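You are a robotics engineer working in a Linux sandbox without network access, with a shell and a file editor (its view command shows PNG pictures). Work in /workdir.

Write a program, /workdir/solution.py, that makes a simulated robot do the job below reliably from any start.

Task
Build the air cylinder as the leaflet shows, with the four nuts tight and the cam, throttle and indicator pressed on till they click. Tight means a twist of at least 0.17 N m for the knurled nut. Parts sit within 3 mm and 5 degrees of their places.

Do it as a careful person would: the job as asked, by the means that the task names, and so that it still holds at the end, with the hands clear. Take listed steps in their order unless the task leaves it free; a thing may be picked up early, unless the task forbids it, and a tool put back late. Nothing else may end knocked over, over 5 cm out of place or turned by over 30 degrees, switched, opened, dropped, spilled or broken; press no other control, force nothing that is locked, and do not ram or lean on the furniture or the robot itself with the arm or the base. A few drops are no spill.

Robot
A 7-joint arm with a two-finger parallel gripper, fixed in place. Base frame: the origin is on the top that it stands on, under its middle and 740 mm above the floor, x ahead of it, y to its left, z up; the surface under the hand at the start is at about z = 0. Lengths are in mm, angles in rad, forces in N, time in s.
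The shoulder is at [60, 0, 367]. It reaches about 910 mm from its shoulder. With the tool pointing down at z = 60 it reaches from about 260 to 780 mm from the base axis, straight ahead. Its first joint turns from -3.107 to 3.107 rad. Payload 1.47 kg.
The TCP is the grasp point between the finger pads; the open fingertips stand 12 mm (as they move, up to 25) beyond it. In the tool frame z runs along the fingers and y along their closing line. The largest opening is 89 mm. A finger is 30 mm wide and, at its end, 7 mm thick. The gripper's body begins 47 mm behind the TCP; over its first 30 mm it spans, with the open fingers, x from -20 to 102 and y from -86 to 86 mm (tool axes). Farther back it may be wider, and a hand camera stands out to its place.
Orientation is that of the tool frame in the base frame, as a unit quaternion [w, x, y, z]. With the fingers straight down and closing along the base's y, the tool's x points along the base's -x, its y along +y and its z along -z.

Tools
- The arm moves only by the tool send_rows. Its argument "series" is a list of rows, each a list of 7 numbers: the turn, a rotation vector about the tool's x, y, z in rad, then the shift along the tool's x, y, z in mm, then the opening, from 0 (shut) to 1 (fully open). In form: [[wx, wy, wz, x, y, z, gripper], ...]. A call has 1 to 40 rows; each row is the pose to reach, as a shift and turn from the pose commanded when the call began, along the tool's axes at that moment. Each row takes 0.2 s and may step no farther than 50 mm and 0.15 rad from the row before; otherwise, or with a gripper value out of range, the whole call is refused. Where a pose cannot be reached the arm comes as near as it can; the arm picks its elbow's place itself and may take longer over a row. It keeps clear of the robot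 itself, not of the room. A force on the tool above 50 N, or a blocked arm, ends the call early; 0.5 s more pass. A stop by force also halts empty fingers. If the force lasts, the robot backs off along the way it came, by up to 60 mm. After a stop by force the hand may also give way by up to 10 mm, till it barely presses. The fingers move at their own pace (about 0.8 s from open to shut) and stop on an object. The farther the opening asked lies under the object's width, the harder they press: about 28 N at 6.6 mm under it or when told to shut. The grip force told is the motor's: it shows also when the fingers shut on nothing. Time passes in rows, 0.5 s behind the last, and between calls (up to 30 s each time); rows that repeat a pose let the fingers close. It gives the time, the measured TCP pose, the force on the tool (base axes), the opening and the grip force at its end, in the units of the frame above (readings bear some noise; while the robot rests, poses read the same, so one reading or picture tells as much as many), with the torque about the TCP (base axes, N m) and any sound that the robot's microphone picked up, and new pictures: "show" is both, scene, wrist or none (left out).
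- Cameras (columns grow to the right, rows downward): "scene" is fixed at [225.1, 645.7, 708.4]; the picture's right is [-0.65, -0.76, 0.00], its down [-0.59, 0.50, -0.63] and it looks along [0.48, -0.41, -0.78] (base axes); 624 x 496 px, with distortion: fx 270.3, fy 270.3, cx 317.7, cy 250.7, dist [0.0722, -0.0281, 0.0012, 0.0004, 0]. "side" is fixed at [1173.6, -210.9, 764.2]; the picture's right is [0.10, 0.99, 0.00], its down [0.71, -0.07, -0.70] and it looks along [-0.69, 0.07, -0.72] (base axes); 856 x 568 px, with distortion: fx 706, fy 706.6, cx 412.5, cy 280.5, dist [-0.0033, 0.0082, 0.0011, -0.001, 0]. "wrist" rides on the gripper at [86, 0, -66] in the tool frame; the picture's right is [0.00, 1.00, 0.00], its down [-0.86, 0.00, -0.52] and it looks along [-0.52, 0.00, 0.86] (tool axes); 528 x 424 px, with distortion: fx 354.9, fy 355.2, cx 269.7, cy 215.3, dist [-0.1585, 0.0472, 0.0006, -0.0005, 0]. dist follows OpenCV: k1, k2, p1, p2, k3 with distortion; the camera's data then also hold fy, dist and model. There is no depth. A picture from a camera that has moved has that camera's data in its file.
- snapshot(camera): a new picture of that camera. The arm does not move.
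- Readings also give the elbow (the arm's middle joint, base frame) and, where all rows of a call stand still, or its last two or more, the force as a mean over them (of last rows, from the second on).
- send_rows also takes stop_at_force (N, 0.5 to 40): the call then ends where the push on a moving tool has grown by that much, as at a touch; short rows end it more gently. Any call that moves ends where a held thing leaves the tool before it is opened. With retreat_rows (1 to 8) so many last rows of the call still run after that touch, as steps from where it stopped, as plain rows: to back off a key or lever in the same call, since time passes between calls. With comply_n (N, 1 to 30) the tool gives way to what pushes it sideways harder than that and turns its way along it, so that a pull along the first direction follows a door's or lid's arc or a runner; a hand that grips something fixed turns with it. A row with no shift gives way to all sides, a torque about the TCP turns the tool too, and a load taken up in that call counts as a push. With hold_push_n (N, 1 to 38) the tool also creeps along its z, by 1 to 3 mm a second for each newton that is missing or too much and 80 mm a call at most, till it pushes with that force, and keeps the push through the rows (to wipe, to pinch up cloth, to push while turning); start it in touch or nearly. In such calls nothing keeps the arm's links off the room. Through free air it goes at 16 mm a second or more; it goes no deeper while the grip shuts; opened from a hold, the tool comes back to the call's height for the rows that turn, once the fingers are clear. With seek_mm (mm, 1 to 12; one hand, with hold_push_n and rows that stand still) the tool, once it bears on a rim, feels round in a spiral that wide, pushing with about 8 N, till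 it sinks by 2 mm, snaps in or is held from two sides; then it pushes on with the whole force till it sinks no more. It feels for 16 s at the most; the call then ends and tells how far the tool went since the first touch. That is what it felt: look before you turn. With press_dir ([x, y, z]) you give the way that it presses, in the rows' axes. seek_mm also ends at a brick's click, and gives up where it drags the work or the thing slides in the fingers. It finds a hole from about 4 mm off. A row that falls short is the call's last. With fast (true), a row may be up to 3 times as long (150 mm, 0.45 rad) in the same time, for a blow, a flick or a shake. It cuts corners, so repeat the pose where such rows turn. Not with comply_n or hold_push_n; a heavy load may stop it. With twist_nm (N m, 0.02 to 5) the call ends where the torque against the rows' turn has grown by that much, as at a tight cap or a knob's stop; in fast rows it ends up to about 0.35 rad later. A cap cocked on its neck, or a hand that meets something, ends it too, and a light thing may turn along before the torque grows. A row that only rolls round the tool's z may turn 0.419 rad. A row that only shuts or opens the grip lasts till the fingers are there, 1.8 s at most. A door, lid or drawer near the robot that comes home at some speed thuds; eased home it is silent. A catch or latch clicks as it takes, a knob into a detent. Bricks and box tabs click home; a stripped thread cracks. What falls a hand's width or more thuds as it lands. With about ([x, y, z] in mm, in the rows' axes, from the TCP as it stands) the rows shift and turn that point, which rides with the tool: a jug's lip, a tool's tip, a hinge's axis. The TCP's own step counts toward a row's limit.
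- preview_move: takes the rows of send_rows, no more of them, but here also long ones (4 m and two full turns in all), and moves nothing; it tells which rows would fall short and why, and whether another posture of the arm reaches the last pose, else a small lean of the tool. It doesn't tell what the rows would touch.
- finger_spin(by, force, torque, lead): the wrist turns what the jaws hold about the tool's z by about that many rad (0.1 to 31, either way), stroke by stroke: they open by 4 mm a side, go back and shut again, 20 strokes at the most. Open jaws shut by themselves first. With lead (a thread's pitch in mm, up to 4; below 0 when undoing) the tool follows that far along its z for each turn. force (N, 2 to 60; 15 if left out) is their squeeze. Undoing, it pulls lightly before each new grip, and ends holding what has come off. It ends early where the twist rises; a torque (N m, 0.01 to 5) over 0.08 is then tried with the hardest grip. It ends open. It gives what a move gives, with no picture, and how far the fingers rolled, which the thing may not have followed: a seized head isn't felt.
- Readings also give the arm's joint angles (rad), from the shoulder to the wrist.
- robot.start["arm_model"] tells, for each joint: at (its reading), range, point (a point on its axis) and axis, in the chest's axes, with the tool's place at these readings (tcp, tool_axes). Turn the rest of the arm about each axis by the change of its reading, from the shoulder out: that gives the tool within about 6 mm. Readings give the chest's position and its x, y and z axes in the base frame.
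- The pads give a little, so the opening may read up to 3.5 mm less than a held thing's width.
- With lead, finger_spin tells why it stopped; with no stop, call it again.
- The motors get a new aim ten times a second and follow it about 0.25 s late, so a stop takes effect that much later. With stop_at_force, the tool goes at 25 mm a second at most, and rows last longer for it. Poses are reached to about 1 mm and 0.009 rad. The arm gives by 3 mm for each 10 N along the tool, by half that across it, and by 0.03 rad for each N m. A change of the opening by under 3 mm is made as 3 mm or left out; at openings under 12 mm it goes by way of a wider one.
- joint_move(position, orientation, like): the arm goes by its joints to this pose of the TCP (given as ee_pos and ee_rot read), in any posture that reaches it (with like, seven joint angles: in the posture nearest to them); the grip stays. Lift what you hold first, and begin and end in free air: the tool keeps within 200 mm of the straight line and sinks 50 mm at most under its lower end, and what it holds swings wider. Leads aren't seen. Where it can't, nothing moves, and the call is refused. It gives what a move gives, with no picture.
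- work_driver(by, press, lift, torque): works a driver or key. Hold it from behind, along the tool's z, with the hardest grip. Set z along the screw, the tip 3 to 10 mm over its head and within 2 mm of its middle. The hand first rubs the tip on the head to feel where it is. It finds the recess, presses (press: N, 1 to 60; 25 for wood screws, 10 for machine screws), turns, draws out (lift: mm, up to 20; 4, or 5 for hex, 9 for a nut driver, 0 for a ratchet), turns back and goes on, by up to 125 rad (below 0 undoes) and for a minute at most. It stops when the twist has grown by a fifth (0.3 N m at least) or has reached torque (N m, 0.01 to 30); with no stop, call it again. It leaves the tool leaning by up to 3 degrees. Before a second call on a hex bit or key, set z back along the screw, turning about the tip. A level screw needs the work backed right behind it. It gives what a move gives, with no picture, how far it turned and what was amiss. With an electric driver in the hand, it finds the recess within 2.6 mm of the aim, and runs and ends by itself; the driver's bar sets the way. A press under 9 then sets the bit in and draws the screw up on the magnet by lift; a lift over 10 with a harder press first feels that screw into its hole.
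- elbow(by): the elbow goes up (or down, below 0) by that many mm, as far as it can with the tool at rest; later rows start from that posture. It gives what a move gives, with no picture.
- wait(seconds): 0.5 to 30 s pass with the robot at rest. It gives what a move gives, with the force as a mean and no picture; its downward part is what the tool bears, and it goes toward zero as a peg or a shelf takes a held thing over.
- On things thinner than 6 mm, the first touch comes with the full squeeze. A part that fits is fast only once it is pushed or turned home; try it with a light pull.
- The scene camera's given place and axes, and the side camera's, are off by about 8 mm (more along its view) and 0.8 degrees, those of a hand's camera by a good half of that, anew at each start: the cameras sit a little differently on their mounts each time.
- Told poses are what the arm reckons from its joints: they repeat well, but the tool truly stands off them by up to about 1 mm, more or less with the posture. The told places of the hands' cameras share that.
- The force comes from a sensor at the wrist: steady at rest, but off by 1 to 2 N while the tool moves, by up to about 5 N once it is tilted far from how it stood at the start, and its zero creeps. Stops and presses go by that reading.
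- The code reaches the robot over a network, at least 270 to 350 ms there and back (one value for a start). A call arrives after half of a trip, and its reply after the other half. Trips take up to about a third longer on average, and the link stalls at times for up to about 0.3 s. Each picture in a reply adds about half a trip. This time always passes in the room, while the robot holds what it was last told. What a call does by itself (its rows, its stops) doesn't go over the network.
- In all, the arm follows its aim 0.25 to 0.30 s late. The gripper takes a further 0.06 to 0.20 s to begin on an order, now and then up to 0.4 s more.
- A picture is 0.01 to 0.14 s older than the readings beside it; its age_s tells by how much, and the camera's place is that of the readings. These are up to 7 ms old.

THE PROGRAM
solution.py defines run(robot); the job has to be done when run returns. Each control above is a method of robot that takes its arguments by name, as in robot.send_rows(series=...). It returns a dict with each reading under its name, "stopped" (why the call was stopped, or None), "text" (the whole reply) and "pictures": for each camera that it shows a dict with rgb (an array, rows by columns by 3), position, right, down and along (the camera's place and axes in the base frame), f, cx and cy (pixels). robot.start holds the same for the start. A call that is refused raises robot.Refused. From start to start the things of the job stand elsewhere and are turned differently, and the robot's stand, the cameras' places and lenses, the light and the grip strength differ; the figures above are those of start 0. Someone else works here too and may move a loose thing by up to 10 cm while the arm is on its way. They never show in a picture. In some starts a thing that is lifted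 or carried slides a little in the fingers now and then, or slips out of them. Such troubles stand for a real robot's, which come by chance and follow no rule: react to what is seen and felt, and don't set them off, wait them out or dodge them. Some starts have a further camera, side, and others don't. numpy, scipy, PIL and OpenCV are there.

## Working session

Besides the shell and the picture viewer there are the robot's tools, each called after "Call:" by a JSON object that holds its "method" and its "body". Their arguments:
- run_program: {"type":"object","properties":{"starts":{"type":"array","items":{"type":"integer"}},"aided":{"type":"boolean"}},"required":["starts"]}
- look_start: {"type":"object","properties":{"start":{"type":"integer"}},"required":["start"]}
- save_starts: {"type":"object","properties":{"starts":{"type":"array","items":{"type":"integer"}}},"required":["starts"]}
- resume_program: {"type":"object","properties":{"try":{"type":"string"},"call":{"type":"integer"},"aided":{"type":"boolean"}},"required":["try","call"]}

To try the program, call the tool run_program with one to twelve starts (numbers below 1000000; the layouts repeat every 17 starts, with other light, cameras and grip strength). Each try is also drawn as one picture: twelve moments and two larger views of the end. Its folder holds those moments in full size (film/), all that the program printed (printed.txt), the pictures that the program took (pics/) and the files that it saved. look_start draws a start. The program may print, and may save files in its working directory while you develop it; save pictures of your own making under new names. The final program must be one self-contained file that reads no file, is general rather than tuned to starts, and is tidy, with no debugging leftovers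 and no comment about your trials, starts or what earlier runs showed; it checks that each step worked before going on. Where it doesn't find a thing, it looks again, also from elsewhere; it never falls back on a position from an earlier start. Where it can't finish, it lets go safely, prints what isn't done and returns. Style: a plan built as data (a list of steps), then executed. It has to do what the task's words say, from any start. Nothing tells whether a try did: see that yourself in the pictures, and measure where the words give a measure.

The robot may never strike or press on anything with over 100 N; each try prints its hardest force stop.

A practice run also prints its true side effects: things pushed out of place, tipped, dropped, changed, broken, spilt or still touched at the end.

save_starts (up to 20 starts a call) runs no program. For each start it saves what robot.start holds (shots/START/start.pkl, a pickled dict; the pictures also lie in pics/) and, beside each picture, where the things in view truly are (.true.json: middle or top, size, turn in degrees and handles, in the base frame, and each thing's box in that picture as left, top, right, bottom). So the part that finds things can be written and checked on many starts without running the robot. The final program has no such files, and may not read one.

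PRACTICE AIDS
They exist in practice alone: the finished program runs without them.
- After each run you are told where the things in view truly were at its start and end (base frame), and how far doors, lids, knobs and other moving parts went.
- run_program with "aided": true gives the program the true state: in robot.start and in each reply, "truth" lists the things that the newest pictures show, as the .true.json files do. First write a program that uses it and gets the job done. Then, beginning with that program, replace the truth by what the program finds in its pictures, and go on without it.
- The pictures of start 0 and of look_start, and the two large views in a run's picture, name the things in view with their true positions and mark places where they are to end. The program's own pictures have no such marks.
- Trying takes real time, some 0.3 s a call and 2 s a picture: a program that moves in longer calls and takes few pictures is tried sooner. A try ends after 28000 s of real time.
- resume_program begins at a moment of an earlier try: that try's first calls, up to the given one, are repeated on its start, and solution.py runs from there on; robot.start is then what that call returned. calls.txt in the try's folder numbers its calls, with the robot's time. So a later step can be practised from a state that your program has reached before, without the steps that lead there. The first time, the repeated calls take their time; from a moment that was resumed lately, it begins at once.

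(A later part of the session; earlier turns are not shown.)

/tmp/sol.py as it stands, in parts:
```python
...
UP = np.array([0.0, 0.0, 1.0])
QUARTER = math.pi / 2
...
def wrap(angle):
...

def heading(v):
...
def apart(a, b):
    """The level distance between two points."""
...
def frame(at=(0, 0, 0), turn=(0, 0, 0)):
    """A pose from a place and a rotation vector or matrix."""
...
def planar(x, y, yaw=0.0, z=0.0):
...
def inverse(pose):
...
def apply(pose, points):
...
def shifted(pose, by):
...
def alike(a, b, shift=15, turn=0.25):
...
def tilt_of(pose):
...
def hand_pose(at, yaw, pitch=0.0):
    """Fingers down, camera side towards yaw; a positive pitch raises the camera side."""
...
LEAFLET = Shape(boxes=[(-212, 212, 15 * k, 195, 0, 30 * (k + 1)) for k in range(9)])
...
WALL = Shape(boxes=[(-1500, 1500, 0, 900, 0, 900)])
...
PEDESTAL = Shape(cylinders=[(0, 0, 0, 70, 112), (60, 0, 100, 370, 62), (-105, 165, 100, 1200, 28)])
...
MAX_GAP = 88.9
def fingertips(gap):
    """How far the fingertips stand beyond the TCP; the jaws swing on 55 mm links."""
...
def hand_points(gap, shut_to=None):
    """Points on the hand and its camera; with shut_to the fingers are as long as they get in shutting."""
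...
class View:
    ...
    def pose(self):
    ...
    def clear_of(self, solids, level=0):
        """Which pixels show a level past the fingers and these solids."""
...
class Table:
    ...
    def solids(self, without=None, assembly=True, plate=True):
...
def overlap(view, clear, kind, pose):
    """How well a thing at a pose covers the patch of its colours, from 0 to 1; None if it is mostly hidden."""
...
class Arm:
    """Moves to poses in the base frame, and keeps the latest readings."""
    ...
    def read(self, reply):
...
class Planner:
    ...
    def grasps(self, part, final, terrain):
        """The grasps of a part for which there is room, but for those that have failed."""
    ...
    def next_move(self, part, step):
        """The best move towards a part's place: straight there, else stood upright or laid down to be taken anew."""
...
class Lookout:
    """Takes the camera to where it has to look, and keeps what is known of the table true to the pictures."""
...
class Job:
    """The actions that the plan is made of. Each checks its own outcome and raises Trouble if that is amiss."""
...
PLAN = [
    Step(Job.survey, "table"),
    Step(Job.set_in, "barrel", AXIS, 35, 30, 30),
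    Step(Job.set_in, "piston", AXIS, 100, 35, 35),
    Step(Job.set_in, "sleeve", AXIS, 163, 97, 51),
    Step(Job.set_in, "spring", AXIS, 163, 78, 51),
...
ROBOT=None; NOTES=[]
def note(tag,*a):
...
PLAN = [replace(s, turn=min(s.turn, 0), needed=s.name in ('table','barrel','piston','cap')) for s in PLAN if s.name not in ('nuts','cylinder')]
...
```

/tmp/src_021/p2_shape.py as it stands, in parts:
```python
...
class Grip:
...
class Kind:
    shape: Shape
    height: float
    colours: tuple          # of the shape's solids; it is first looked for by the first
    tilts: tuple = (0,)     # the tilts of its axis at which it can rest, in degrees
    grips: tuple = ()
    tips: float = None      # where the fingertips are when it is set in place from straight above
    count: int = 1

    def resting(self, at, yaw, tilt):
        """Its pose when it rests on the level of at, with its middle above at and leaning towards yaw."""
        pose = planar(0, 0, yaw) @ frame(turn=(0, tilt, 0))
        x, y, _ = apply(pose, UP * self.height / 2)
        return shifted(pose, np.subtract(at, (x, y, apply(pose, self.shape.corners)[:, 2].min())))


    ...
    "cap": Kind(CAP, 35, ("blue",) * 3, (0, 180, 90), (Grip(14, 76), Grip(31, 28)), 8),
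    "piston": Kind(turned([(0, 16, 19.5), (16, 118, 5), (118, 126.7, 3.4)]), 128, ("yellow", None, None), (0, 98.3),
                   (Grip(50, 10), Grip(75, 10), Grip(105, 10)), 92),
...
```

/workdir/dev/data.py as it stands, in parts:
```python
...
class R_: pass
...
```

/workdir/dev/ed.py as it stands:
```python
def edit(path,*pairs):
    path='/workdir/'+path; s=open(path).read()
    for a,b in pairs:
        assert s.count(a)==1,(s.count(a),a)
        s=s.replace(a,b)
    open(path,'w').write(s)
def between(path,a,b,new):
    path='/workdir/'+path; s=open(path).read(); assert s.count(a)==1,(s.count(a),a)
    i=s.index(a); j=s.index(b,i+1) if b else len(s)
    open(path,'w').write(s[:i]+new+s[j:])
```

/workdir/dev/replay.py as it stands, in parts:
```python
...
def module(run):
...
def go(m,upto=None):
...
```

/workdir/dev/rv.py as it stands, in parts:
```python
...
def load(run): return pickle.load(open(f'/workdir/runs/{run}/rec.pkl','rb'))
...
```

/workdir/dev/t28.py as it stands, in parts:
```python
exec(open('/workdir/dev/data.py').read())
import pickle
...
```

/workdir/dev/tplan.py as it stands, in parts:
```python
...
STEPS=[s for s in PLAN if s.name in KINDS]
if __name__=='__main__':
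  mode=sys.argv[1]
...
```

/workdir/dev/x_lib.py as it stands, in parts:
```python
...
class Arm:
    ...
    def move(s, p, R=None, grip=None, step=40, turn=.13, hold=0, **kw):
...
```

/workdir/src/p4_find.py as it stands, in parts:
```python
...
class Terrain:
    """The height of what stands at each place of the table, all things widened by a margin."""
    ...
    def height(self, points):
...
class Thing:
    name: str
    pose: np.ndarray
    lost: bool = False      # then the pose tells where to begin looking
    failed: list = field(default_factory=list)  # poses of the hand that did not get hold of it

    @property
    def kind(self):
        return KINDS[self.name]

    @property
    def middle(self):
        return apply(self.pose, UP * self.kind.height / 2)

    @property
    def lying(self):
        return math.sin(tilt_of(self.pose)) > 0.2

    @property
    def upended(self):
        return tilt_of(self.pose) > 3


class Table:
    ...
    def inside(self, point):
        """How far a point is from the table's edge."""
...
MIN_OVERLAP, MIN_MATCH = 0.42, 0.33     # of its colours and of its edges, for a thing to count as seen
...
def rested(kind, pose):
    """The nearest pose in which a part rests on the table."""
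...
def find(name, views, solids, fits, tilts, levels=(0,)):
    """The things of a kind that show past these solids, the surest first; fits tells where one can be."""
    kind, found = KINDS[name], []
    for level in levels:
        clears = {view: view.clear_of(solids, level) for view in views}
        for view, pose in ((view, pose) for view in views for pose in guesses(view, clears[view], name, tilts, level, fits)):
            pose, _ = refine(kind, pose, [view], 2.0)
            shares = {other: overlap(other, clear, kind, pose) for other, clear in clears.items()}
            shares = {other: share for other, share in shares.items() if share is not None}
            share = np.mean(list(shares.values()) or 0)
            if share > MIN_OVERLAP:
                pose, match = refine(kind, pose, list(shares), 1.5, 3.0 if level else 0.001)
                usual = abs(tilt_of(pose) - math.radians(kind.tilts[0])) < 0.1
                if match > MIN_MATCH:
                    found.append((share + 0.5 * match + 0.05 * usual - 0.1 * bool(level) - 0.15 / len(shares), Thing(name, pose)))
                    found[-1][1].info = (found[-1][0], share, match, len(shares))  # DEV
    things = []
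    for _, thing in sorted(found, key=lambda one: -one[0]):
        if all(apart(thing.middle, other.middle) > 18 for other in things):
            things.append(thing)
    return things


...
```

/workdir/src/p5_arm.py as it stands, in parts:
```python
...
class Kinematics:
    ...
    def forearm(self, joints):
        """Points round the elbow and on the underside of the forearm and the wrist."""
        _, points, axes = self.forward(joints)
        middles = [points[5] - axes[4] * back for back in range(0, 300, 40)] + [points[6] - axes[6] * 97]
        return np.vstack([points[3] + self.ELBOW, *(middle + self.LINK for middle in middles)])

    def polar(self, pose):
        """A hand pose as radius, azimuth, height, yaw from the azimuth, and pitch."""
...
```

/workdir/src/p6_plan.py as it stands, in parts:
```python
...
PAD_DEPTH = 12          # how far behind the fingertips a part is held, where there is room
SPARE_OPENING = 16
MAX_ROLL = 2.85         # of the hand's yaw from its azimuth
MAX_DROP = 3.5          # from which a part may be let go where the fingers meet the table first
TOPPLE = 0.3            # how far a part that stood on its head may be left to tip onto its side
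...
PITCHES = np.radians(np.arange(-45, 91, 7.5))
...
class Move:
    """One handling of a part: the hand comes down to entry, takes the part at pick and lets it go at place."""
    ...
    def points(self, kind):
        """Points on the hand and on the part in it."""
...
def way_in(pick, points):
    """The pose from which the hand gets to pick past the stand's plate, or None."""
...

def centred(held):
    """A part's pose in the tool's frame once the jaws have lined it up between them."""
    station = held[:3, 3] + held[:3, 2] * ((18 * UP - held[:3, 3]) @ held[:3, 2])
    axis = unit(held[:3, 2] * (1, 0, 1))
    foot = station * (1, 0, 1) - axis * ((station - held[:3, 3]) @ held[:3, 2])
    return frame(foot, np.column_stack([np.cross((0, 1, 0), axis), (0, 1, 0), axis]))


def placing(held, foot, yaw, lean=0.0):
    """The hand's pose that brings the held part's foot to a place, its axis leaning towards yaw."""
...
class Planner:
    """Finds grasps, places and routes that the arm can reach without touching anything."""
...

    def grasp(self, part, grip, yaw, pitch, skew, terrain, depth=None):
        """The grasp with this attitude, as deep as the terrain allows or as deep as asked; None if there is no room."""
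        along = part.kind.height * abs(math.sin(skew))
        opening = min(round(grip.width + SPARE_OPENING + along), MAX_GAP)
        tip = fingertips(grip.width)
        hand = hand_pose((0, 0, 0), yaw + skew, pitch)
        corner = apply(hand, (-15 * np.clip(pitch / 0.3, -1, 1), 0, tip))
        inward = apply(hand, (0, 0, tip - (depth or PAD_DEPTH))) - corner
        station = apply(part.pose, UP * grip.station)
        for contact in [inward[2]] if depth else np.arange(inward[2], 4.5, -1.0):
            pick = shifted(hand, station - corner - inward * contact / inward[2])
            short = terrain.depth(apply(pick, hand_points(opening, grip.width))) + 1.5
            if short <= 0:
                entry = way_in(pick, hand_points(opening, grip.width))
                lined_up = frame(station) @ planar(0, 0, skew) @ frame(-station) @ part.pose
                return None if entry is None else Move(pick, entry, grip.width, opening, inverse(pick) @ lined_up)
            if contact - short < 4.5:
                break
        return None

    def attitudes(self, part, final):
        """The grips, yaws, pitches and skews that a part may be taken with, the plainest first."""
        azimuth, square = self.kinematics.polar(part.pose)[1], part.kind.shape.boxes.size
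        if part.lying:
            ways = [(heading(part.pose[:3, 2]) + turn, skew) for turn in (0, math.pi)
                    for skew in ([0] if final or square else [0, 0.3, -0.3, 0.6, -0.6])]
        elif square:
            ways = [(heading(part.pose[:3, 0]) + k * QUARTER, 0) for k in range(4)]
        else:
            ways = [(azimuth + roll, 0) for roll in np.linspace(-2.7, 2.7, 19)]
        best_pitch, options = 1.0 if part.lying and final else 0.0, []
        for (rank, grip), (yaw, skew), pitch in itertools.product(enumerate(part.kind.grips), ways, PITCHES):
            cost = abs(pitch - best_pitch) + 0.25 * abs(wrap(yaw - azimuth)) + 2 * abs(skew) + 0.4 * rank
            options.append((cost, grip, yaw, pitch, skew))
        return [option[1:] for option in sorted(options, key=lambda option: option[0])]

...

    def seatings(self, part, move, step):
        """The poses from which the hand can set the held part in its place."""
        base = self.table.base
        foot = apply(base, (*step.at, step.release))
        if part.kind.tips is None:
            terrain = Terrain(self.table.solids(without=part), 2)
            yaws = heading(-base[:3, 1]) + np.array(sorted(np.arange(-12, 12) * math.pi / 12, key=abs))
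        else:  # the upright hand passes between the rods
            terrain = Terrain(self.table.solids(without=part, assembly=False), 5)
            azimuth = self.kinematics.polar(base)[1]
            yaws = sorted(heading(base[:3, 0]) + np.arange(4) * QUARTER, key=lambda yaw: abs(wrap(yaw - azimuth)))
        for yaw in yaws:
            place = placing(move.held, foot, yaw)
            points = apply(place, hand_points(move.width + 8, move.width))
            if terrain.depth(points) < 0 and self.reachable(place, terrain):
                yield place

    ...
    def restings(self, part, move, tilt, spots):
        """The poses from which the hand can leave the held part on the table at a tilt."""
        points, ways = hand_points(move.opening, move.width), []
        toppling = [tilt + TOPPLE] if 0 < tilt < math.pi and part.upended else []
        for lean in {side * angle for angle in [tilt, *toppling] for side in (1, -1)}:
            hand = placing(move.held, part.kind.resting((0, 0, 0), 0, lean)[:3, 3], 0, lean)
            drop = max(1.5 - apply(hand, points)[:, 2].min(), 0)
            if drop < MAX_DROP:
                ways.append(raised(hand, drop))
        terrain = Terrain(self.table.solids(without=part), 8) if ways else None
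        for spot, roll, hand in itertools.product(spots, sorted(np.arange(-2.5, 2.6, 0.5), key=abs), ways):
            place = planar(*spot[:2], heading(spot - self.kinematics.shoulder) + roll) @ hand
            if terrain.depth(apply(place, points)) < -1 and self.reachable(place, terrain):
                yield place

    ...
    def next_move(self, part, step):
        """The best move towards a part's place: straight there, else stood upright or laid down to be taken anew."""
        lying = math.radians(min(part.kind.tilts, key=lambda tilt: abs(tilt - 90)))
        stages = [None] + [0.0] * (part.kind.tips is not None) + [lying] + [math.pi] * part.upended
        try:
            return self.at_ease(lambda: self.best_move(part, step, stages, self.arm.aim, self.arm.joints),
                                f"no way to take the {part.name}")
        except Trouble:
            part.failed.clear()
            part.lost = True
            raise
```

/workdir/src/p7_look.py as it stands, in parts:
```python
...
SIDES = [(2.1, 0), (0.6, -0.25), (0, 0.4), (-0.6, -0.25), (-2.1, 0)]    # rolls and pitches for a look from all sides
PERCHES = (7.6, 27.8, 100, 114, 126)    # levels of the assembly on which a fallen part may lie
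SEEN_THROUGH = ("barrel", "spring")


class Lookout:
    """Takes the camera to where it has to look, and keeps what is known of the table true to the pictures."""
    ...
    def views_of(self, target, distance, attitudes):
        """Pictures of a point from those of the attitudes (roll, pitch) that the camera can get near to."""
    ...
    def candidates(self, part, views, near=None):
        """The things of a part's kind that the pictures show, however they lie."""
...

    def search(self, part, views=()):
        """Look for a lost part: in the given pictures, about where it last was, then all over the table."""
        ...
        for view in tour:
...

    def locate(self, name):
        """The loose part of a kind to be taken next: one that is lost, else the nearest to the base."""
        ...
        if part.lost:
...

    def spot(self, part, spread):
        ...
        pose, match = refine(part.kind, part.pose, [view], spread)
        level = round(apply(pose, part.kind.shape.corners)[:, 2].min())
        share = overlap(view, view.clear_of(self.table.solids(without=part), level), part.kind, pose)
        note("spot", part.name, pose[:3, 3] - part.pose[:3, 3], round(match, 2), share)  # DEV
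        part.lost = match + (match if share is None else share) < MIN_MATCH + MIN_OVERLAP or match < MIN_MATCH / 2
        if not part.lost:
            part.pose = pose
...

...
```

```bash
cd /workdir && cat > dev/t29.py <<'E'
exec(open('/workdir/dev/replay.py').read())
m=module(sys.argv[1])
old=m.Lookout.candidates; seen=set()
def hook(self,part,views,near=None):
    for view in views:
        if id(view) in seen: continue
        seen.add(id(view)); keep.append(view)
        if view is not last[0]: continue
        tr=m.ROBOT.truth or []
        for t in self.table.loose:
            if t.lost: continue
            s=m.overlap(view,view.clear_of(self.table.solids(without=t)),t.kind,t.pose)
            d=min([m.apart(x['centre'],t.middle) for x in tr if x['name'].split()[-1]==t.name],default=999)
            if s is not None and (s<0.4 or d>8): print(m.ROBOT.n,t.name,round(s,2),'off',round(d),'range',round(np.linalg.norm(view.pose[:3,3]-t.middle)),flush=True)
            n[0]+=s is not None
    return old(self,part,views,near)
keep=[]; last=[None]; n=[0]
ol=m.Arm.look
def look(self):
    last[0]=ol(self); return last[0]
m.Arm.look=look
m.Lookout.candidates=hook; go(m,int(sys.argv[2])); print('checked',n)
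E
(timeout 550 python dev/t29.py 023_start180 500 > /tmp/a.txt 2>&1 &  timeout 550 python dev/t29.py 023_start172 310 > /tmp/b.txt 2>&1; wait); cat /tmp/a.txt; echo; cat /tmp/b.txt
```

```text
[89 t=191 rt=17 cpu=17] TROUBLE the sleeve slipped out
[154 t=325 rt=23 cpu=23] TROUBLE the spring slipped out
159 throttle 0.03 off 18 range 321
161 throttle 0.04 off 18 range 388
165 throttle 0.05 off 18 range 289
[210 t=442 rt=28 cpu=28] TROUBLE the cap slipped out
215 throttle 0.04 off 18 range 319
217 throttle 0.04 off 18 range 462
[263 t=548 rt=31 cpu=32] TROUBLE the nut slipped out
274 throttle 0.05 off 18 range 341
278 throttle 0.06 off 18 range 285
[332 t=691 rt=39 cpu=39] TROUBLE the nut slipped out
337 throttle 0.34 off 107 range 319
341 throttle 0.34 off 107 range 359
345 throttle 0.28 off 107 range 385
[357 t=748 rt=51 cpu=52] TROUBLE there is no way to take the nut
368 throttle 0.26 off 107 range 398
374 throttle 0.39 off 107 range 304
376 throttle 0.34 off 107 range 361
380 holder 0.72 off 999 range 610
382 throttle 0.35 off 107 range 402
386 throttle 0.36 off 107 range 307
396 throttle 0.37 off 105 range 401
398 throttle 0.33 off 105 range 412
400 throttle 0.34 off 105 range 360
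404 throttle 0.34 off 105 range 306
406 throttle 0.39 off 105 range 470
408 throttle 0.35 off 105 range 401
412 throttle 0.35 off 105 range 307
420 throttle 0.36 off 106 range 144
422 throttle 0.37 off 106 range 401
424 throttle 0.33 off 106 range 410
426 throttle 0.35 off 106 range 360
428 throttle 0.36 off 106 range 469
430 throttle 0.34 off 106 range 402
434 throttle 0.35 off 106 range 305
436 throttle 0.33 off 106 range 441
438 throttle 0.35 off 106 range 495
440 holder 0.72 off 999 range 610
444 throttle 0.28 off 106 range 420
448 throttle 0.29 off 106 range 542
464 throttle 0.33 off 106 range 419
466 throttle 0.32 off 106 range 430
470 throttle 0.35 off 106 range 303
472 throttle 0.33 off 106 range 521
474 throttle 0.36 off 106 range 368
476 throttle 0.33 off 106 range 398
480 throttle 0.33 off 106 range 487
482 throttle 0.34 off 106 range 557
492 throttle 0.5 off 106 range 672
[498 t=1097 rt=76 cpu=76] TROUBLE the nut is nowhere to be seen
Gave up on 'screw on: nut': the nut is nowhere to be seen.
checked [200]

[42 t=104 rt=18 cpu=18] TROUBLE the barrel slipped out
53 nut 0.11 off 8 range 365
[99 t=220 rt=23 cpu=23] TROUBLE the piston slipped out
104 nut 0.36 off 9 range 320
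108 nut 0.4 off 9 range 284
110 nut 0.35 off 9 range 396
112 nut 0.33 off 9 range 344
116 nut 0.33 off 9 range 278
118 nut 0.33 off 9 range 438
122 nut 0.37 off 9 range 243
124 nut 0.36 off 9 range 447
126 nut 0.35 off 9 range 467
128 nut 0.3 off 9 range 380
130 holder 0.51 off 999 range 600
130 nut 0.34 off 9 range 423
136 nut 0.38 off 9 range 595
142 nut 0.38 off 9 range 253
146 nut 0.29 off 9 range 523
154 nut 0.46 off 9 range 478
166 holder 0.64 off 999 range 624
168 nut 0.34 off 9 range 420
172 nut 0.34 off 9 range 341
174 nut 0.37 off 9 range 381
176 nut 0.36 off 9 range 474
180 nut 0.35 off 9 range 297
182 nut 0.36 off 9 range 410
186 nut 0.33 off 9 range 276
192 nut 0.37 off 9 range 326
[219 t=556 rt=77 cpu=76] TROUBLE the piston is nowhere to be seen
224 nut 0.36 off 9 range 318
228 nut 0.37 off 9 range 243
230 nut 0.34 off 9 range 396
232 nut 0.33 off 9 range 343
236 nut 0.35 off 9 range 278
238 nut 0.37 off 9 range 439
240 nut 0.36 off 9 range 447
242 nut 0.34 off 9 range 467
246 nut 0.38 off 9 range 285
248 nut 0.27 off 9 range 381
250 holder 0.53 off 999 range 600
250 nut 0.32 off 9 range 423
256 nut 0.35 off 9 range 595
262 nut 0.33 off 9 range 291
266 nut 0.26 off 9 range 524
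270 nut 0.37 off 9 range 332
278 nut 0.46 off 9 range 477
290 holder 0.64 off 999 range 625
292 nut 0.34 off 9 range 421
294 nut 0.36 off 9 range 380
296 nut 0.23 off 9 range 451
300 nut 0.36 off 9 range 272
302 nut 0.34 off 9 range 409
308 nut 0.35 off 9 range 362
checked [453]
```

```bash
cd /workdir && cp -r src /tmp/src_023 && PYTHONPATH=dev python - <<'E'
from ed import *
edit('src/p2_shape.py',
 ('("yellow", None, None), (0, 98.3),','("yellow", None, None), (0, 89, 98.3),'),
 ("tilts: tuple = (0,)     # the tilts of its axis at which it can rest, in degrees","tilts: tuple = (0,)     # of its axis, in degrees, at which it can rest: the usual first, on its side last"))
edit('src/p4_find.py',
 ("""    failed: list = field(default_factory=list)  # poses of the hand that did not get hold of it
""","""    merit: float = 0        # how surely it was seen
    failed: list = field(default_factory=list)  # poses of the hand that did not get hold of it
"""),
 ("""                    found.append((share + 0.5 * match + 0.05 * usual - 0.1 * bool(level) - 0.15 / len(shares), Thing(name, pose)))
                    found[-1][1].info = (found[-1][0], share, match, len(shares))  # DEV
""","""                    merit = share + 0.5 * match + 0.05 * usual - 0.1 * bool(level) - 0.15 / len(shares)
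                    found.append(Thing(name, pose, merit=merit))
                    found[-1].info = np.round((merit, share, match, len(shares)), 2)  # DEV
"""),
 ("    for _, thing in sorted(found, key=lambda one: -one[0]):\n","    for thing in sorted(found, key=lambda one: -one.merit):\n"))
edit('src/p5_arm.py',
 ("""        return np.vstack([points[3] + self.ELBOW, *(middle + self.LINK for middle in middles)])""",
  """        return np.vstack([points[3] + self.ELBOW, points[3] - 28 * axes[3] + self.ELBOW,
                          *(middle + self.LINK for middle in middles)])"""),
 ('"""Points round the elbow and on the underside','"""Points round the elbow, which bulges to one side, and on the underside'))
edit('src/p6_plan.py',
 ('''def centred(held):
    """A part's pose in the tool's frame once the jaws have lined it up between them."""
''','''def endwise(held):
    """Whether a part is held by its two ends."""
    return abs(held[1, 2]) > 0.9


def centred(held):
    """A part's pose in the tool's frame once the jaws have lined it up between them."""
    if endwise(held):
        return held
'''),
 ("""        best_pitch, options = 1.0 if part.lying and final else 0.0, []
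        for (rank, grip), (yaw, skew), pitch in itertools.product(enumerate(part.kind.grips), ways, PITCHES):
""","""        holds = list(itertools.product(enumerate(kind.grips), ways))
        if abs(part.pose[2, 2]) < 0.3 and kind.height < 75 and not (final or square):
            ends = Grip(kind.height / 2, kind.height)
            holds += [((6, ends), (heading(part.pose[:3, 2]) + turn, 0)) for turn in (QUARTER, -QUARTER)]
        best_pitch, options = 1.0 if part.lying and final else 0.0, []
        for ((rank, grip), (yaw, skew)), pitch in itertools.product(holds, PITCHES):
"""),
 ("        azimuth, square = self.kinematics.polar(part.pose)[1], part.kind.shape.boxes.size\n",
  "        kind, azimuth, square = part.kind, self.kinematics.polar(part.pose)[1], part.kind.shape.boxes.size\n"),
 ("""        toppling = [tilt + TOPPLE] if 0 < tilt < math.pi and part.upended else []
        for lean in {side * angle for angle in [tilt, *toppling] for side in (1, -1)}:
            hand = placing(move.held, part.kind.resting((0, 0, 0), 0, lean)[:3, 3], 0, lean)
            drop""","""        if endwise(move.held):
            there = hand_pose((0, 0, 0), 0) @ move.held
            hands = [hand_pose(rested(part.kind, there)[:3, 3] - there[:3, 3], 0)] if 0 < tilt < math.pi else []
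        else:
            toppling = [tilt + TOPPLE] if 0 < tilt < math.pi and part.upended else []
            hands = [placing(move.held, part.kind.resting((0, 0, 0), 0, lean)[:3, 3], 0, lean)
                     for lean in {side * angle for angle in [tilt, *toppling] for side in (1, -1)}]
        for hand in hands:
            drop"""),
 ("""        lying = math.radians(min(part.kind.tilts, key=lambda tilt: abs(tilt - 90)))
""","""        lying = math.radians(part.kind.tilts[-1])
"""))
between('src/p7_look.py','    def search(self, part, views=()):','    def locate(','''    def coverage(self, view, thing, pose):
        """How well a loose thing at a pose covers the patch of its colours in a picture; None if it is hidden."""
        level = round(apply(pose, thing.kind.shape.corners)[:, 2].min())
        return overlap(view, view.clear_of(self.table.solids(without=thing), level), thing.kind, pose)

    def watching(self, views):
        """Hands pictures on, and marks as lost the things that they show to have left their places."""
        for view in views:
            for thing in self.table.loose:
                share = None if thing.lost else self.coverage(view, thing, thing.pose)
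                thing.lost |= share is not None and share < GONE
            yield view

    def sightings(self, part, views):
        """The things of a part's kind that show in these pictures and again from close by."""
        examined = []
        for view in views:
            for guess in self.candidates(part, [view])[:2]:
                if sum(apart(guess.middle, spot) < 25 for spot in examined) < 2:
                    examined.append(guess.middle)
                    roll = 1.2 * (len(examined) % 2) - 0.6
                    close = list(self.views_of(guess.middle, 240, [(roll - 0.9, 0), (roll + 0.9, 0.2)]))
                    found = close and self.candidates(part, [*close, view], guess.middle)
                    note("examined", part.name, guess.middle, guess.info, [(one.middle, round(tilt_of(one.pose), 2), one.info) for one in found])  # DEV
                    yield from found[:1]

    def pursue(self, part, views):
        """Go through pictures till a lost part is surely seen, or else settle for its best sighting."""
        best = None
        for thing in self.sightings(part, views):
            if best is None or thing.merit > best.merit:
                best = thing
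            if best.merit > SURE:
                break
        if best:
            part.pose, part.lost = best.pose, False

    def search(self, part, views):
        """Look for a lost part in these pictures, about where it last was, then all over the table.

        Things that it has knocked away on its way are followed, too.
        """
        table, last = self.table, part.middle * (1, 1, 0)
        others = [thing for thing in table.loose if not thing.lost]
        grid = np.array([(x, y, 0) for x in range(200, 900, 190) for y in range(-800, 900, 190)])
        grid = [spot for spot in grid[Terrain(table.fixtures, 1).height(grid) < 60] if table.inside(spot) > -30]
        grid.sort(key=lambda spot: apart(spot, last))
        tour = (self.views_of(spot, 420, [(roll, 0.3)]) for roll in (0, 2.4) for spot in grid)
        self.pursue(part, self.watching(itertools.chain(views, self.views_of(last, 380, AROUND), *tour)))
        for thing in others:
            if thing.lost:
                note("knocked", thing.name, thing.middle)  # DEV
                self.pursue(thing, self.views_of(thing.middle, 380, AROUND))
                thing.lost = False

''')
edit('src/p7_look.py',
 ("""        level = round(apply(pose, part.kind.shape.corners)[:, 2].min())
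        share = overlap(view, view.clear_of(self.table.solids(without=part), level), part.kind, pose)
""","""        share = self.coverage(view, part, pose)
"""),
 ("        part.lost = match + (match if share is None else share) < MIN_MATCH + MIN_OVERLAP or match < MIN_MATCH / 2\n",
  "        part.lost = match < MIN_MATCH / 2 or share is not None and match + share < MIN_MATCH + MIN_OVERLAP\n"),
 ("PERCHES = ","AROUND = [(0, 0.4), (1.8, 0.2), (-1.8, 0.2)]    # the same for a look at where a thing was\nPERCHES = "),
 ('SEEN_THROUGH = ("barrel", "spring")\n','SEEN_THROUGH = ("barrel", "spring")\nSURE = 0.78             # the merit of a sighting that leaves no doubt\nGONE = 0.35             # the coverage under which a thing has left its place\n'))
E
cat > dev/t30.py <<'E'
"""replay a run to a call; at each 'no way' ask the present planner"""
exec(open('/workdir/dev/replay.py').read())
m=module(sys.argv[1])
n=types.ModuleType('new'); sys.modules['new']=n; n.note=lambda *a:print('   note',*a)
exec(compile(''.join(open(f).read() for f in sorted(glob.glob('/workdir/src/p*.py'))),'new','exec'),n.__dict__)
old=m.Planner.next_move; seen=set()
import pickle
def hook(self,part,step):
    try: return old(self,part,step)
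    except m.Trouble:
        key=(part.name,*(part.middle/20).round())
        if key not in seen:
            seen.add(key)
            st=dict(run=m.RUN,call=m.ROBOT.n,fix=[p for s,p in self.table.fixtures[:3]],base=self.table.base,outline=self.table.outline,loose=[(t.name,t.pose,t.lost and t is not part,t is part) for t in self.table.loose],
                    built=[(s.name,s.at) for s in self.table.built],step=(step.name,step.at),aim=self.arm.aim,joints=self.arm.joints,start={k:v for k,v in m.ROBOT.start.items() if k!='pictures'})
            pickle.dump(st,open(f'/workdir/cache/noway_{m.RUN}_{m.ROBOT.n}.pkl','wb')); print('saved',m.ROBOT.n,part.name,part.middle,flush=True)
        raise
m.Planner.next_move=hook; go(m,int(sys.argv[2]))
E
grep -H "TROUBLE there is no way" runs/023*/notes.txt | cut -c1-140
```

```text
runs/023_start170/notes.txt:[482 t=1043 rt=868 cpu=78] TROUBLE there is no way to take the bush
runs/023_start170/notes.txt:[497 t=1076 rt=900 cpu=86] TROUBLE there is no way to take the bush
runs/023_start174/notes.txt:[264 t=581 rt=460 cpu=50] TROUBLE there is no way to take the spring
runs/023_start174/notes.txt:[275 t=607 rt=475 cpu=52] TROUBLE there is no way to take the spring
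runs/023_start180/notes.txt:[357 t=748 rt=618 cpu=58] TROUBLE there is no way to take the nut
runs/023_start180/notes.txt:[817 t=1814 rt=1477 cpu=176] TROUBLE there is no way to take the throttle
runs/023_start180/notes.txt:[828 t=1838 rt=1503 cpu=184] TROUBLE there is no way to take the throttle
runs/023_start180/notes.txt:[852 t=1899 rt=1548 cpu=190] TROUBLE there is no way to take the indicator
runs/023_start180/notes.txt:[863 t=1927 rt=1571 cpu=193] TROUBLE there is no way to take the indicator
runs/023_start182/notes.txt:[302 t=659 rt=545 cpu=58] TROUBLE there is no way to take the nut
runs/023_start182/notes.txt:[371 t=848 rt=665 cpu=78] TROUBLE there is no way to take the nut
runs/023_start182/notes.txt:[458 t=1051 rt=866 cpu=120] TROUBLE there is no way to take the nut
```

```bash
cd /workdir && ( (python dev/t30.py 023_start170 483; python dev/t30.py 023_start174 265; python dev/t30.py 023_start182 303) 2>&1 | grep -E "saved|Error" & python dev/t30.py 023_start180 853 2>&1 | grep -E "saved|Error"; wait)
cat > dev/t31.py <<'E'
exec(open('/workdir/dev/data.py').read())
def scene(f):
    st=pickle.load(open(f,'rb')); r=R_(); r.start=st['start']; J=Job(r); T=J.table
    T.fixtures=list(zip((PEDESTAL,LEAFLET,WALL),st['fix'])); T.base=st['base']; T.outline=st['outline']
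    T.loose=[Thing(n,p,l) for n,p,l,_ in st['loose']]; part=T.loose[[x[3] for x in st['loose']].index(True)]
    find_=lambda k:next(s for s in PLAN if (s.name,s.at)==k)
    T.built=[find_(k) for k in st['built']]; J.arm.aim=J.arm.pose=st['aim']; J.arm.joints=st['joints']
    return J,part,find_(st['step'])
if __name__=='__main__':
  for f in sorted(glob.glob('/workdir/cache/noway_*')):
    J,part,step=scene(f); t0=time.time()
    print(f.split('/')[-1],part.name,part.middle,'tilt',round(tilt_of(part.pose),2),'in base',apply(inverse(J.table.base),part.middle),'axis',inverse(J.table.base)[:3,:3]@part.pose[:3,2], 'polar',J.arm.kinematics.polar(part.pose)[:2], 'leaflet',apply(inverse(J.table.fixtures[1][1]),part.middle))
    try:
        mv=J.planner.next_move(part,step); print('   ->',J.arm.kinematics.polar(mv.pick),J.arm.kinematics.polar(mv.place),mv.final,mv.width)
    except Trouble as e:
        part.lost=False
        ter=Terrain(J.table.solids(plate=False),3); G=list(J.planner.grasps(part,False,ter)); print('   ',e,len(G),[(J.arm.kinematics.polar(g.pick)[3:],g.width) for g in G[:6]])
    print('   ',round(time.time()-t0),'s')
E
python dev/t31.py
```

```text
saved 357 nut [ 313.13 -328.14   38.25]
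saved 817 throttle [ 745.52 -406.89    8.55]
saved 852 indicator [ 313.97 -226.91    8.  ]
saved 482 bush [ 509.58 -408.26   22.01]
saved 264 spring [  54.34 -333.98   17.6 ]
saved 302 nut [ 396.71 -101.85   18.05]
noway_023_start170_482.pkl bush [ 509.58 -408.26   22.01] tilt 0.0 in base [-50.21   1.96  22.01] axis [0. 0. 1.] polar [607.29  -0.74] leaflet [-196.17  -77.39   22.01]
    there is no way to take the bush 0 []
    1 s
noway_023_start174_264.pkl spring [  54.34 -333.98   17.6 ] tilt 1.57 in base [ 249.   -238.21   17.6 ] axis [0.83 0.56 0.  ] polar [312.4   -1.58] leaflet [181.9  -21.48  17.6 ]
    there is no way to take the spring 3 [(array([-0.69,  0.92]), 36), (array([-0.7 ,  1.05]), 36), (array([-0.7 ,  1.18]), 36)]
    1 s
noway_023_start180_357.pkl nut [ 313.13 -328.14   38.25] tilt 1.57 in base [ 22.69 -37.39  38.25] axis [-0.76 -0.65  0.  ] polar [422.92  -0.91] leaflet [ -20.31 -118.98   38.25]
    there is no way to take the nut 0 []
    1 s
noway_023_start180_817.pkl throttle [ 745.52 -406.89    8.55] tilt 1.57 in base [157.86 380.52   8.55] axis [-0.83  0.56  0.  ] polar [799.38  -0.57] leaflet [-380.94 -370.2     8.55]
   -> [796.45  -0.54  30.18   0.07   0.52] [680.    -0.54  27.71   0.     0.  ] False 48
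    3 s
noway_023_start180_852.pkl indicator [ 313.97 -226.91    8.  ] tilt 1.57 in base [-77.89 -23.17   8.  ] axis [ 0.19 -0.98  0.  ] polar [351.36  -0.68] leaflet [  50.91 -190.92    8.  ]
    there is no way to take the indicator 8 [(array([-0.53,  0.65]), 41), (array([-0.53,  0.79]), 41), (array([ 2.62, -0.39]), 41), (array([-0.54,  0.92]), 41), (array([ 2.62, -0.52]), 41), (array([-0.54,  1.05]), 41)]
    1 s
noway_023_start182_302.pkl nut [ 396.71 -101.85   18.05] tilt 0.0 in base [-51.21 -40.77  18.05] axis [0. 0. 1.] polar [351.87  -0.29] leaflet [ 151.5  -182.97   18.05]
    there is no way to take the nut 0 []
    1 s
```

```bash
cd /workdir && PYTHONPATH=dev python - <<'E'
from ed import *
between('src/p6_plan.py','    def grasp(self, part, grip','    def seatings(','''    def grasp(self, part, grip, yaw, pitch, skew, pad, terrain):
        """The grasp with this attitude, as deep as the terrain allows or at a point of the pads; None if there is no room."""
        along = part.kind.height * abs(math.sin(skew))
        opening = min(round(grip.width + SPARE_OPENING + along), MAX_GAP)
        aside, depth = pad or (0, PAD_DEPTH)
        tip = fingertips(grip.width)
        hand = hand_pose((0, 0, 0), yaw + skew, pitch)
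        middle = apply(hand, (aside, 0, tip - depth))
        corner = apply(hand, (-15 * np.clip(pitch / 0.3, -1, 1), 0, tip))
        inward = middle - corner
        station = apply(part.pose, UP * grip.station)
        for contact in [0] if pad else np.arange(inward[2], 4.5, -1.0):
            pick = shifted(hand, station - (middle if pad else corner + inward * contact / inward[2]))
            short = terrain.depth(apply(pick, hand_points(opening, grip.width))) + 1.5
            if short <= 0:
                entry = way_in(pick, hand_points(opening, grip.width))
                lined_up = frame(station) @ planar(0, 0, skew) @ frame(-station) @ part.pose
                return None if entry is None else Move(pick, entry, grip.width, opening, inverse(pick) @ lined_up)
            if contact - short < 4.5:
                break
        return None

    def attitudes(self, part, final):
        """The grips, yaws, pitches, skews and points of the pads that a part may be taken with, the plainest first."""
        kind, azimuth, square = part.kind, self.kinematics.polar(part.pose)[1], part.kind.shape.boxes.size
        along = heading(part.pose[:3, 2])
        if part.lying:
            skews = [0] if final or square else [0, 0.3, -0.3, 0.6, -0.6]
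            ways = list(itertools.product((along, along + math.pi), skews))
        elif square:
            ways = [(heading(part.pose[:3, 0]) + k * QUARTER, 0) for k in range(4)]
        else:
            ways = [(azimuth + roll, 0) for roll in np.linspace(-2.7, 2.7, 19)]
        if final and kind.tips is not None:
            grip = Grip(kind.tips + 5, kind.grips[0].width)
            ways.sort(key=lambda way: abs(wrap(way[0] - azimuth)))
            return [(grip, yaw, 0, 0, (0, 5)) for yaw, _ in ways if tilt_of(part.pose) < 0.2]
        holds = list(itertools.product(enumerate(kind.grips), ways))
        if abs(part.pose[2, 2]) < 0.3 and kind.height < 75 and not (final or square):
            holds += [((6, Grip(kind.height / 2, kind.height)), (along + turn, 0)) for turn in (QUARTER, -QUARTER)]
        best_pitch, options = 1.0 if part.lying and final else 0.0, []
        for ((rank, grip), (yaw, skew)), pitch in itertools.product(holds, PITCHES):
            cost = abs(pitch - best_pitch) + 0.25 * abs(wrap(yaw - azimuth)) + 2 * abs(skew) + 0.4 * rank
            options.append((cost, grip, yaw, pitch, skew, None))
            if abs(pitch) < 0.6 and not final:
                options += [(cost + 3, grip, yaw, pitch, skew, pad) for pad in PAD_EDGES]
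        return [option[1:] for option in sorted(options, key=lambda option: option[0])]

    def grasps(self, part, final, terrain):
        """The grasps of a part for which there is room, but for those that have failed."""
        for attitude in self.attitudes(part, final):
            move = self.grasp(part, *attitude, terrain)
            if move and not any(alike(move.pick, pick) for pick in part.failed):
                yield move

''')
edit('src/p6_plan.py',("SPARE_OPENING = 16\n","PAD_EDGES = [(10, 6), (-10, 6)]     # where it is held that stands close beside something: aside, and how deep\nSPARE_OPENING = 16\n"))
E
python dev/t31.py
```

```text
noway_023_start170_482.pkl bush [ 509.58 -408.26   22.01] tilt 0.0 in base [-50.21   1.96  22.01] axis [0. 0. 1.] polar [607.29  -0.74] leaflet [-196.17  -77.39   22.01]
    there is no way to take the bush 0 []
    4 s
noway_023_start174_264.pkl spring [  54.34 -333.98   17.6 ] tilt 1.57 in base [ 249.   -238.21   17.6 ] axis [0.83 0.56 0.  ] polar [312.4   -1.58] leaflet [181.9  -21.48  17.6 ]
   -> [324.89  -1.57  34.6    2.75  -0.13] [388.65  -1.25  34.6    0.49  -0.13] False 36
    1 s
noway_023_start180_357.pkl nut [ 313.13 -328.14   38.25] tilt 1.57 in base [ 22.69 -37.39  38.25] axis [-0.76 -0.65  0.  ] polar [422.92  -0.91] leaflet [ -20.31 -118.98   38.25]
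    there is no way to take the nut 0 []
    2 s
noway_023_start180_817.pkl throttle [ 745.52 -406.89    8.55] tilt 1.57 in base [157.86 380.52   8.55] axis [-0.83  0.56  0.  ] polar [799.38  -0.57] leaflet [-380.94 -370.2     8.55]
   -> [796.45  -0.54  30.18   0.07   0.52] [680.    -0.54  27.71   0.     0.  ] False 48
    3 s
noway_023_start180_852.pkl indicator [ 313.97 -226.91    8.  ] tilt 1.57 in base [-77.89 -23.17   8.  ] axis [ 0.19 -0.98  0.  ] polar [351.36  -0.68] leaflet [  50.91 -190.92    8.  ]
    there is no way to take the indicator 8 [(array([-0.53,  0.65]), 41), (array([-0.53,  0.79]), 41), (array([ 2.62, -0.39]), 41), (array([-0.54,  0.92]), 41), (array([ 2.62, -0.52]), 41), (array([-0.54,  1.05]), 41)]
    1 s
noway_023_start182_302.pkl nut [ 396.71 -101.85   18.05] tilt 0.0 in base [-51.21 -40.77  18.05] axis [0. 0. 1.] polar [351.87  -0.29] leaflet [ 151.5  -182.97   18.05]
   -> [353.2   -0.25  41.47   1.46  -0.26] [394.62  -0.12  31.92   0.    -0.26] False 22
    0 s
```

```bash
cd /workdir && cat > /tmp/q.py <<'E'
exec(open('/workdir/dev/t31.py').read().split("if __name__")[0])
J,part,step=scene('/workdir/cache/noway_023_start170_482.pkl')
ter=Terrain(J.table.solids(plate=False),3); B=J.table.base
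for k in range(4):
  for pad in PAD_EDGES:
    for pitch in np.arange(-4,5)*0.13:
        hand=hand_pose((0,0,0),heading(B[:3,0])+k*QUARTER,pitch); pick=shifted(hand,apply(part.pose,UP*19)-apply(hand,(pad[0],0,fingertips(22)-6)))
        P=apply(pick,hand_points(38,22)); d=ter.height(P)-P[:,2]
        if k in(0,2): print(k,pad,round(pitch,2),round(d.max()),apply(inverse(B),P[d.argmax()]),hand_points(38,22)[d.argmax()])
E
python /tmp/q.py
```

```text
0 (10, 6) -0.52 99 [-41.36  27.96  32.4 ] [ 16.   -26.    11.83]
0 (10, 6) -0.39 97 [-41.87  27.96  33.51] [ 16.   -26.    11.83]
0 (10, 6) -0.26 96 [-42.52  27.96  34.56] [ 16.   -26.    11.83]
0 (10, 6) -0.13 89 [-42.44  27.96  42.12] [ 16.   -26.     5.16]
0 (10, 6) 0.0 50 [  7.79   1.96 103.18] [ 68.   0. -55.]
0 (10, 6) 0.13 52 [ -2.31   1.96 110.07] [ 68.   0. -55.]
0 (10, 6) 0.26 106 [-42.87  27.96  24.76] [ 16.   -26.    25.16]
0 (10, 6) 0.39 105 [-42.38  27.96  25.74] [ 16.   -26.    25.16]
0 (10, 6) 0.52 104 [-42.02  27.96  26.79] [ 16.   -26.    25.16]
0 (-10, 6) -0.52 120 [-30.63  27.96  10.89] [ 16.   -26.    25.16]
0 (-10, 6) -0.39 117 [-28.44  27.96  13.58] [ 16.   -26.    25.16]
0 (-10, 6) -0.26 114 [-26.62  27.96  16.53] [ 16.   -26.    25.16]
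0 (-10, 6) -0.13 111 [-25.21  27.96  19.69] [ 16.   -26.    25.16]
0 (-10, 6) 0.0 108 [-37.01  27.96  23.01] [  3.2  -26.    25.16]
0 (-10, 6) 0.13 107 [-42.69  27.96  23.95] [ -3.2  -26.    25.16]
0 (-10, 6) 0.26 106 [-42.09  27.96  24.96] [ -3.2  -26.    25.16]
0 (-10, 6) 0.39 105 [-41.64  27.96  26.05] [ -3.2  -26.    25.16]
0 (-10, 6) 0.52 104 [-41.33 -24.04  27.18] [-3.2  26.   25.16]
2 (10, 6) -0.52 104 [-41.33 -24.04  27.18] [  3.2  -26.    25.16]
2 (10, 6) -0.39 105 [-41.64 -24.04  26.05] [  3.2  -26.    25.16]
2 (10, 6) -0.26 106 [-42.09  27.96  24.96] [ 3.2  26.   25.16]
2 (10, 6) -0.13 107 [-42.69  27.96  23.95] [ 3.2  26.   25.16]
2 (10, 6) 0.0 108 [-24.21 -24.04  23.01] [-16.   -26.    25.16]
2 (10, 6) 0.13 111 [-25.21 -24.04  19.69] [-16.   -26.    25.16]
2 (10, 6) 0.26 114 [-26.62 -24.04  16.53] [-16.   -26.    25.16]
2 (10, 6) 0.39 117 [-28.44 -24.04  13.58] [-16.   -26.    25.16]
2 (10, 6) 0.52 120 [-30.63 -24.04  10.89] [-16.   -26.    25.16]
2 (-10, 6) -0.52 104 [-42.02  27.96  26.79] [-16.    26.    25.16]
2 (-10, 6) -0.39 105 [-42.38  27.96  25.74] [-16.    26.    25.16]
2 (-10, 6) -0.26 106 [-42.87  27.96  24.76] [-16.    26.    25.16]
2 (-10, 6) -0.13 4 [-41.85 -29.47 127.09] [-31.   -31.43 -77.  ]
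2 (-10, 6) 0.0 36 [-38.21 -37.33  95.18] [-22.   -39.29 -47.  ]
2 (-10, 6) 0.13 89 [-42.44  27.96  42.12] [-16.    26.     5.16]
2 (-10, 6) 0.26 96 [-42.52  27.96  34.56] [-16.    26.    11.83]
2 (-10, 6) 0.39 97 [-41.87 -24.04  33.51] [-16.   -26.    11.83]
2 (-10, 6) 0.52 99 [-41.36 -24.04  32.4 ] [-16.   -26.    11.83]
```

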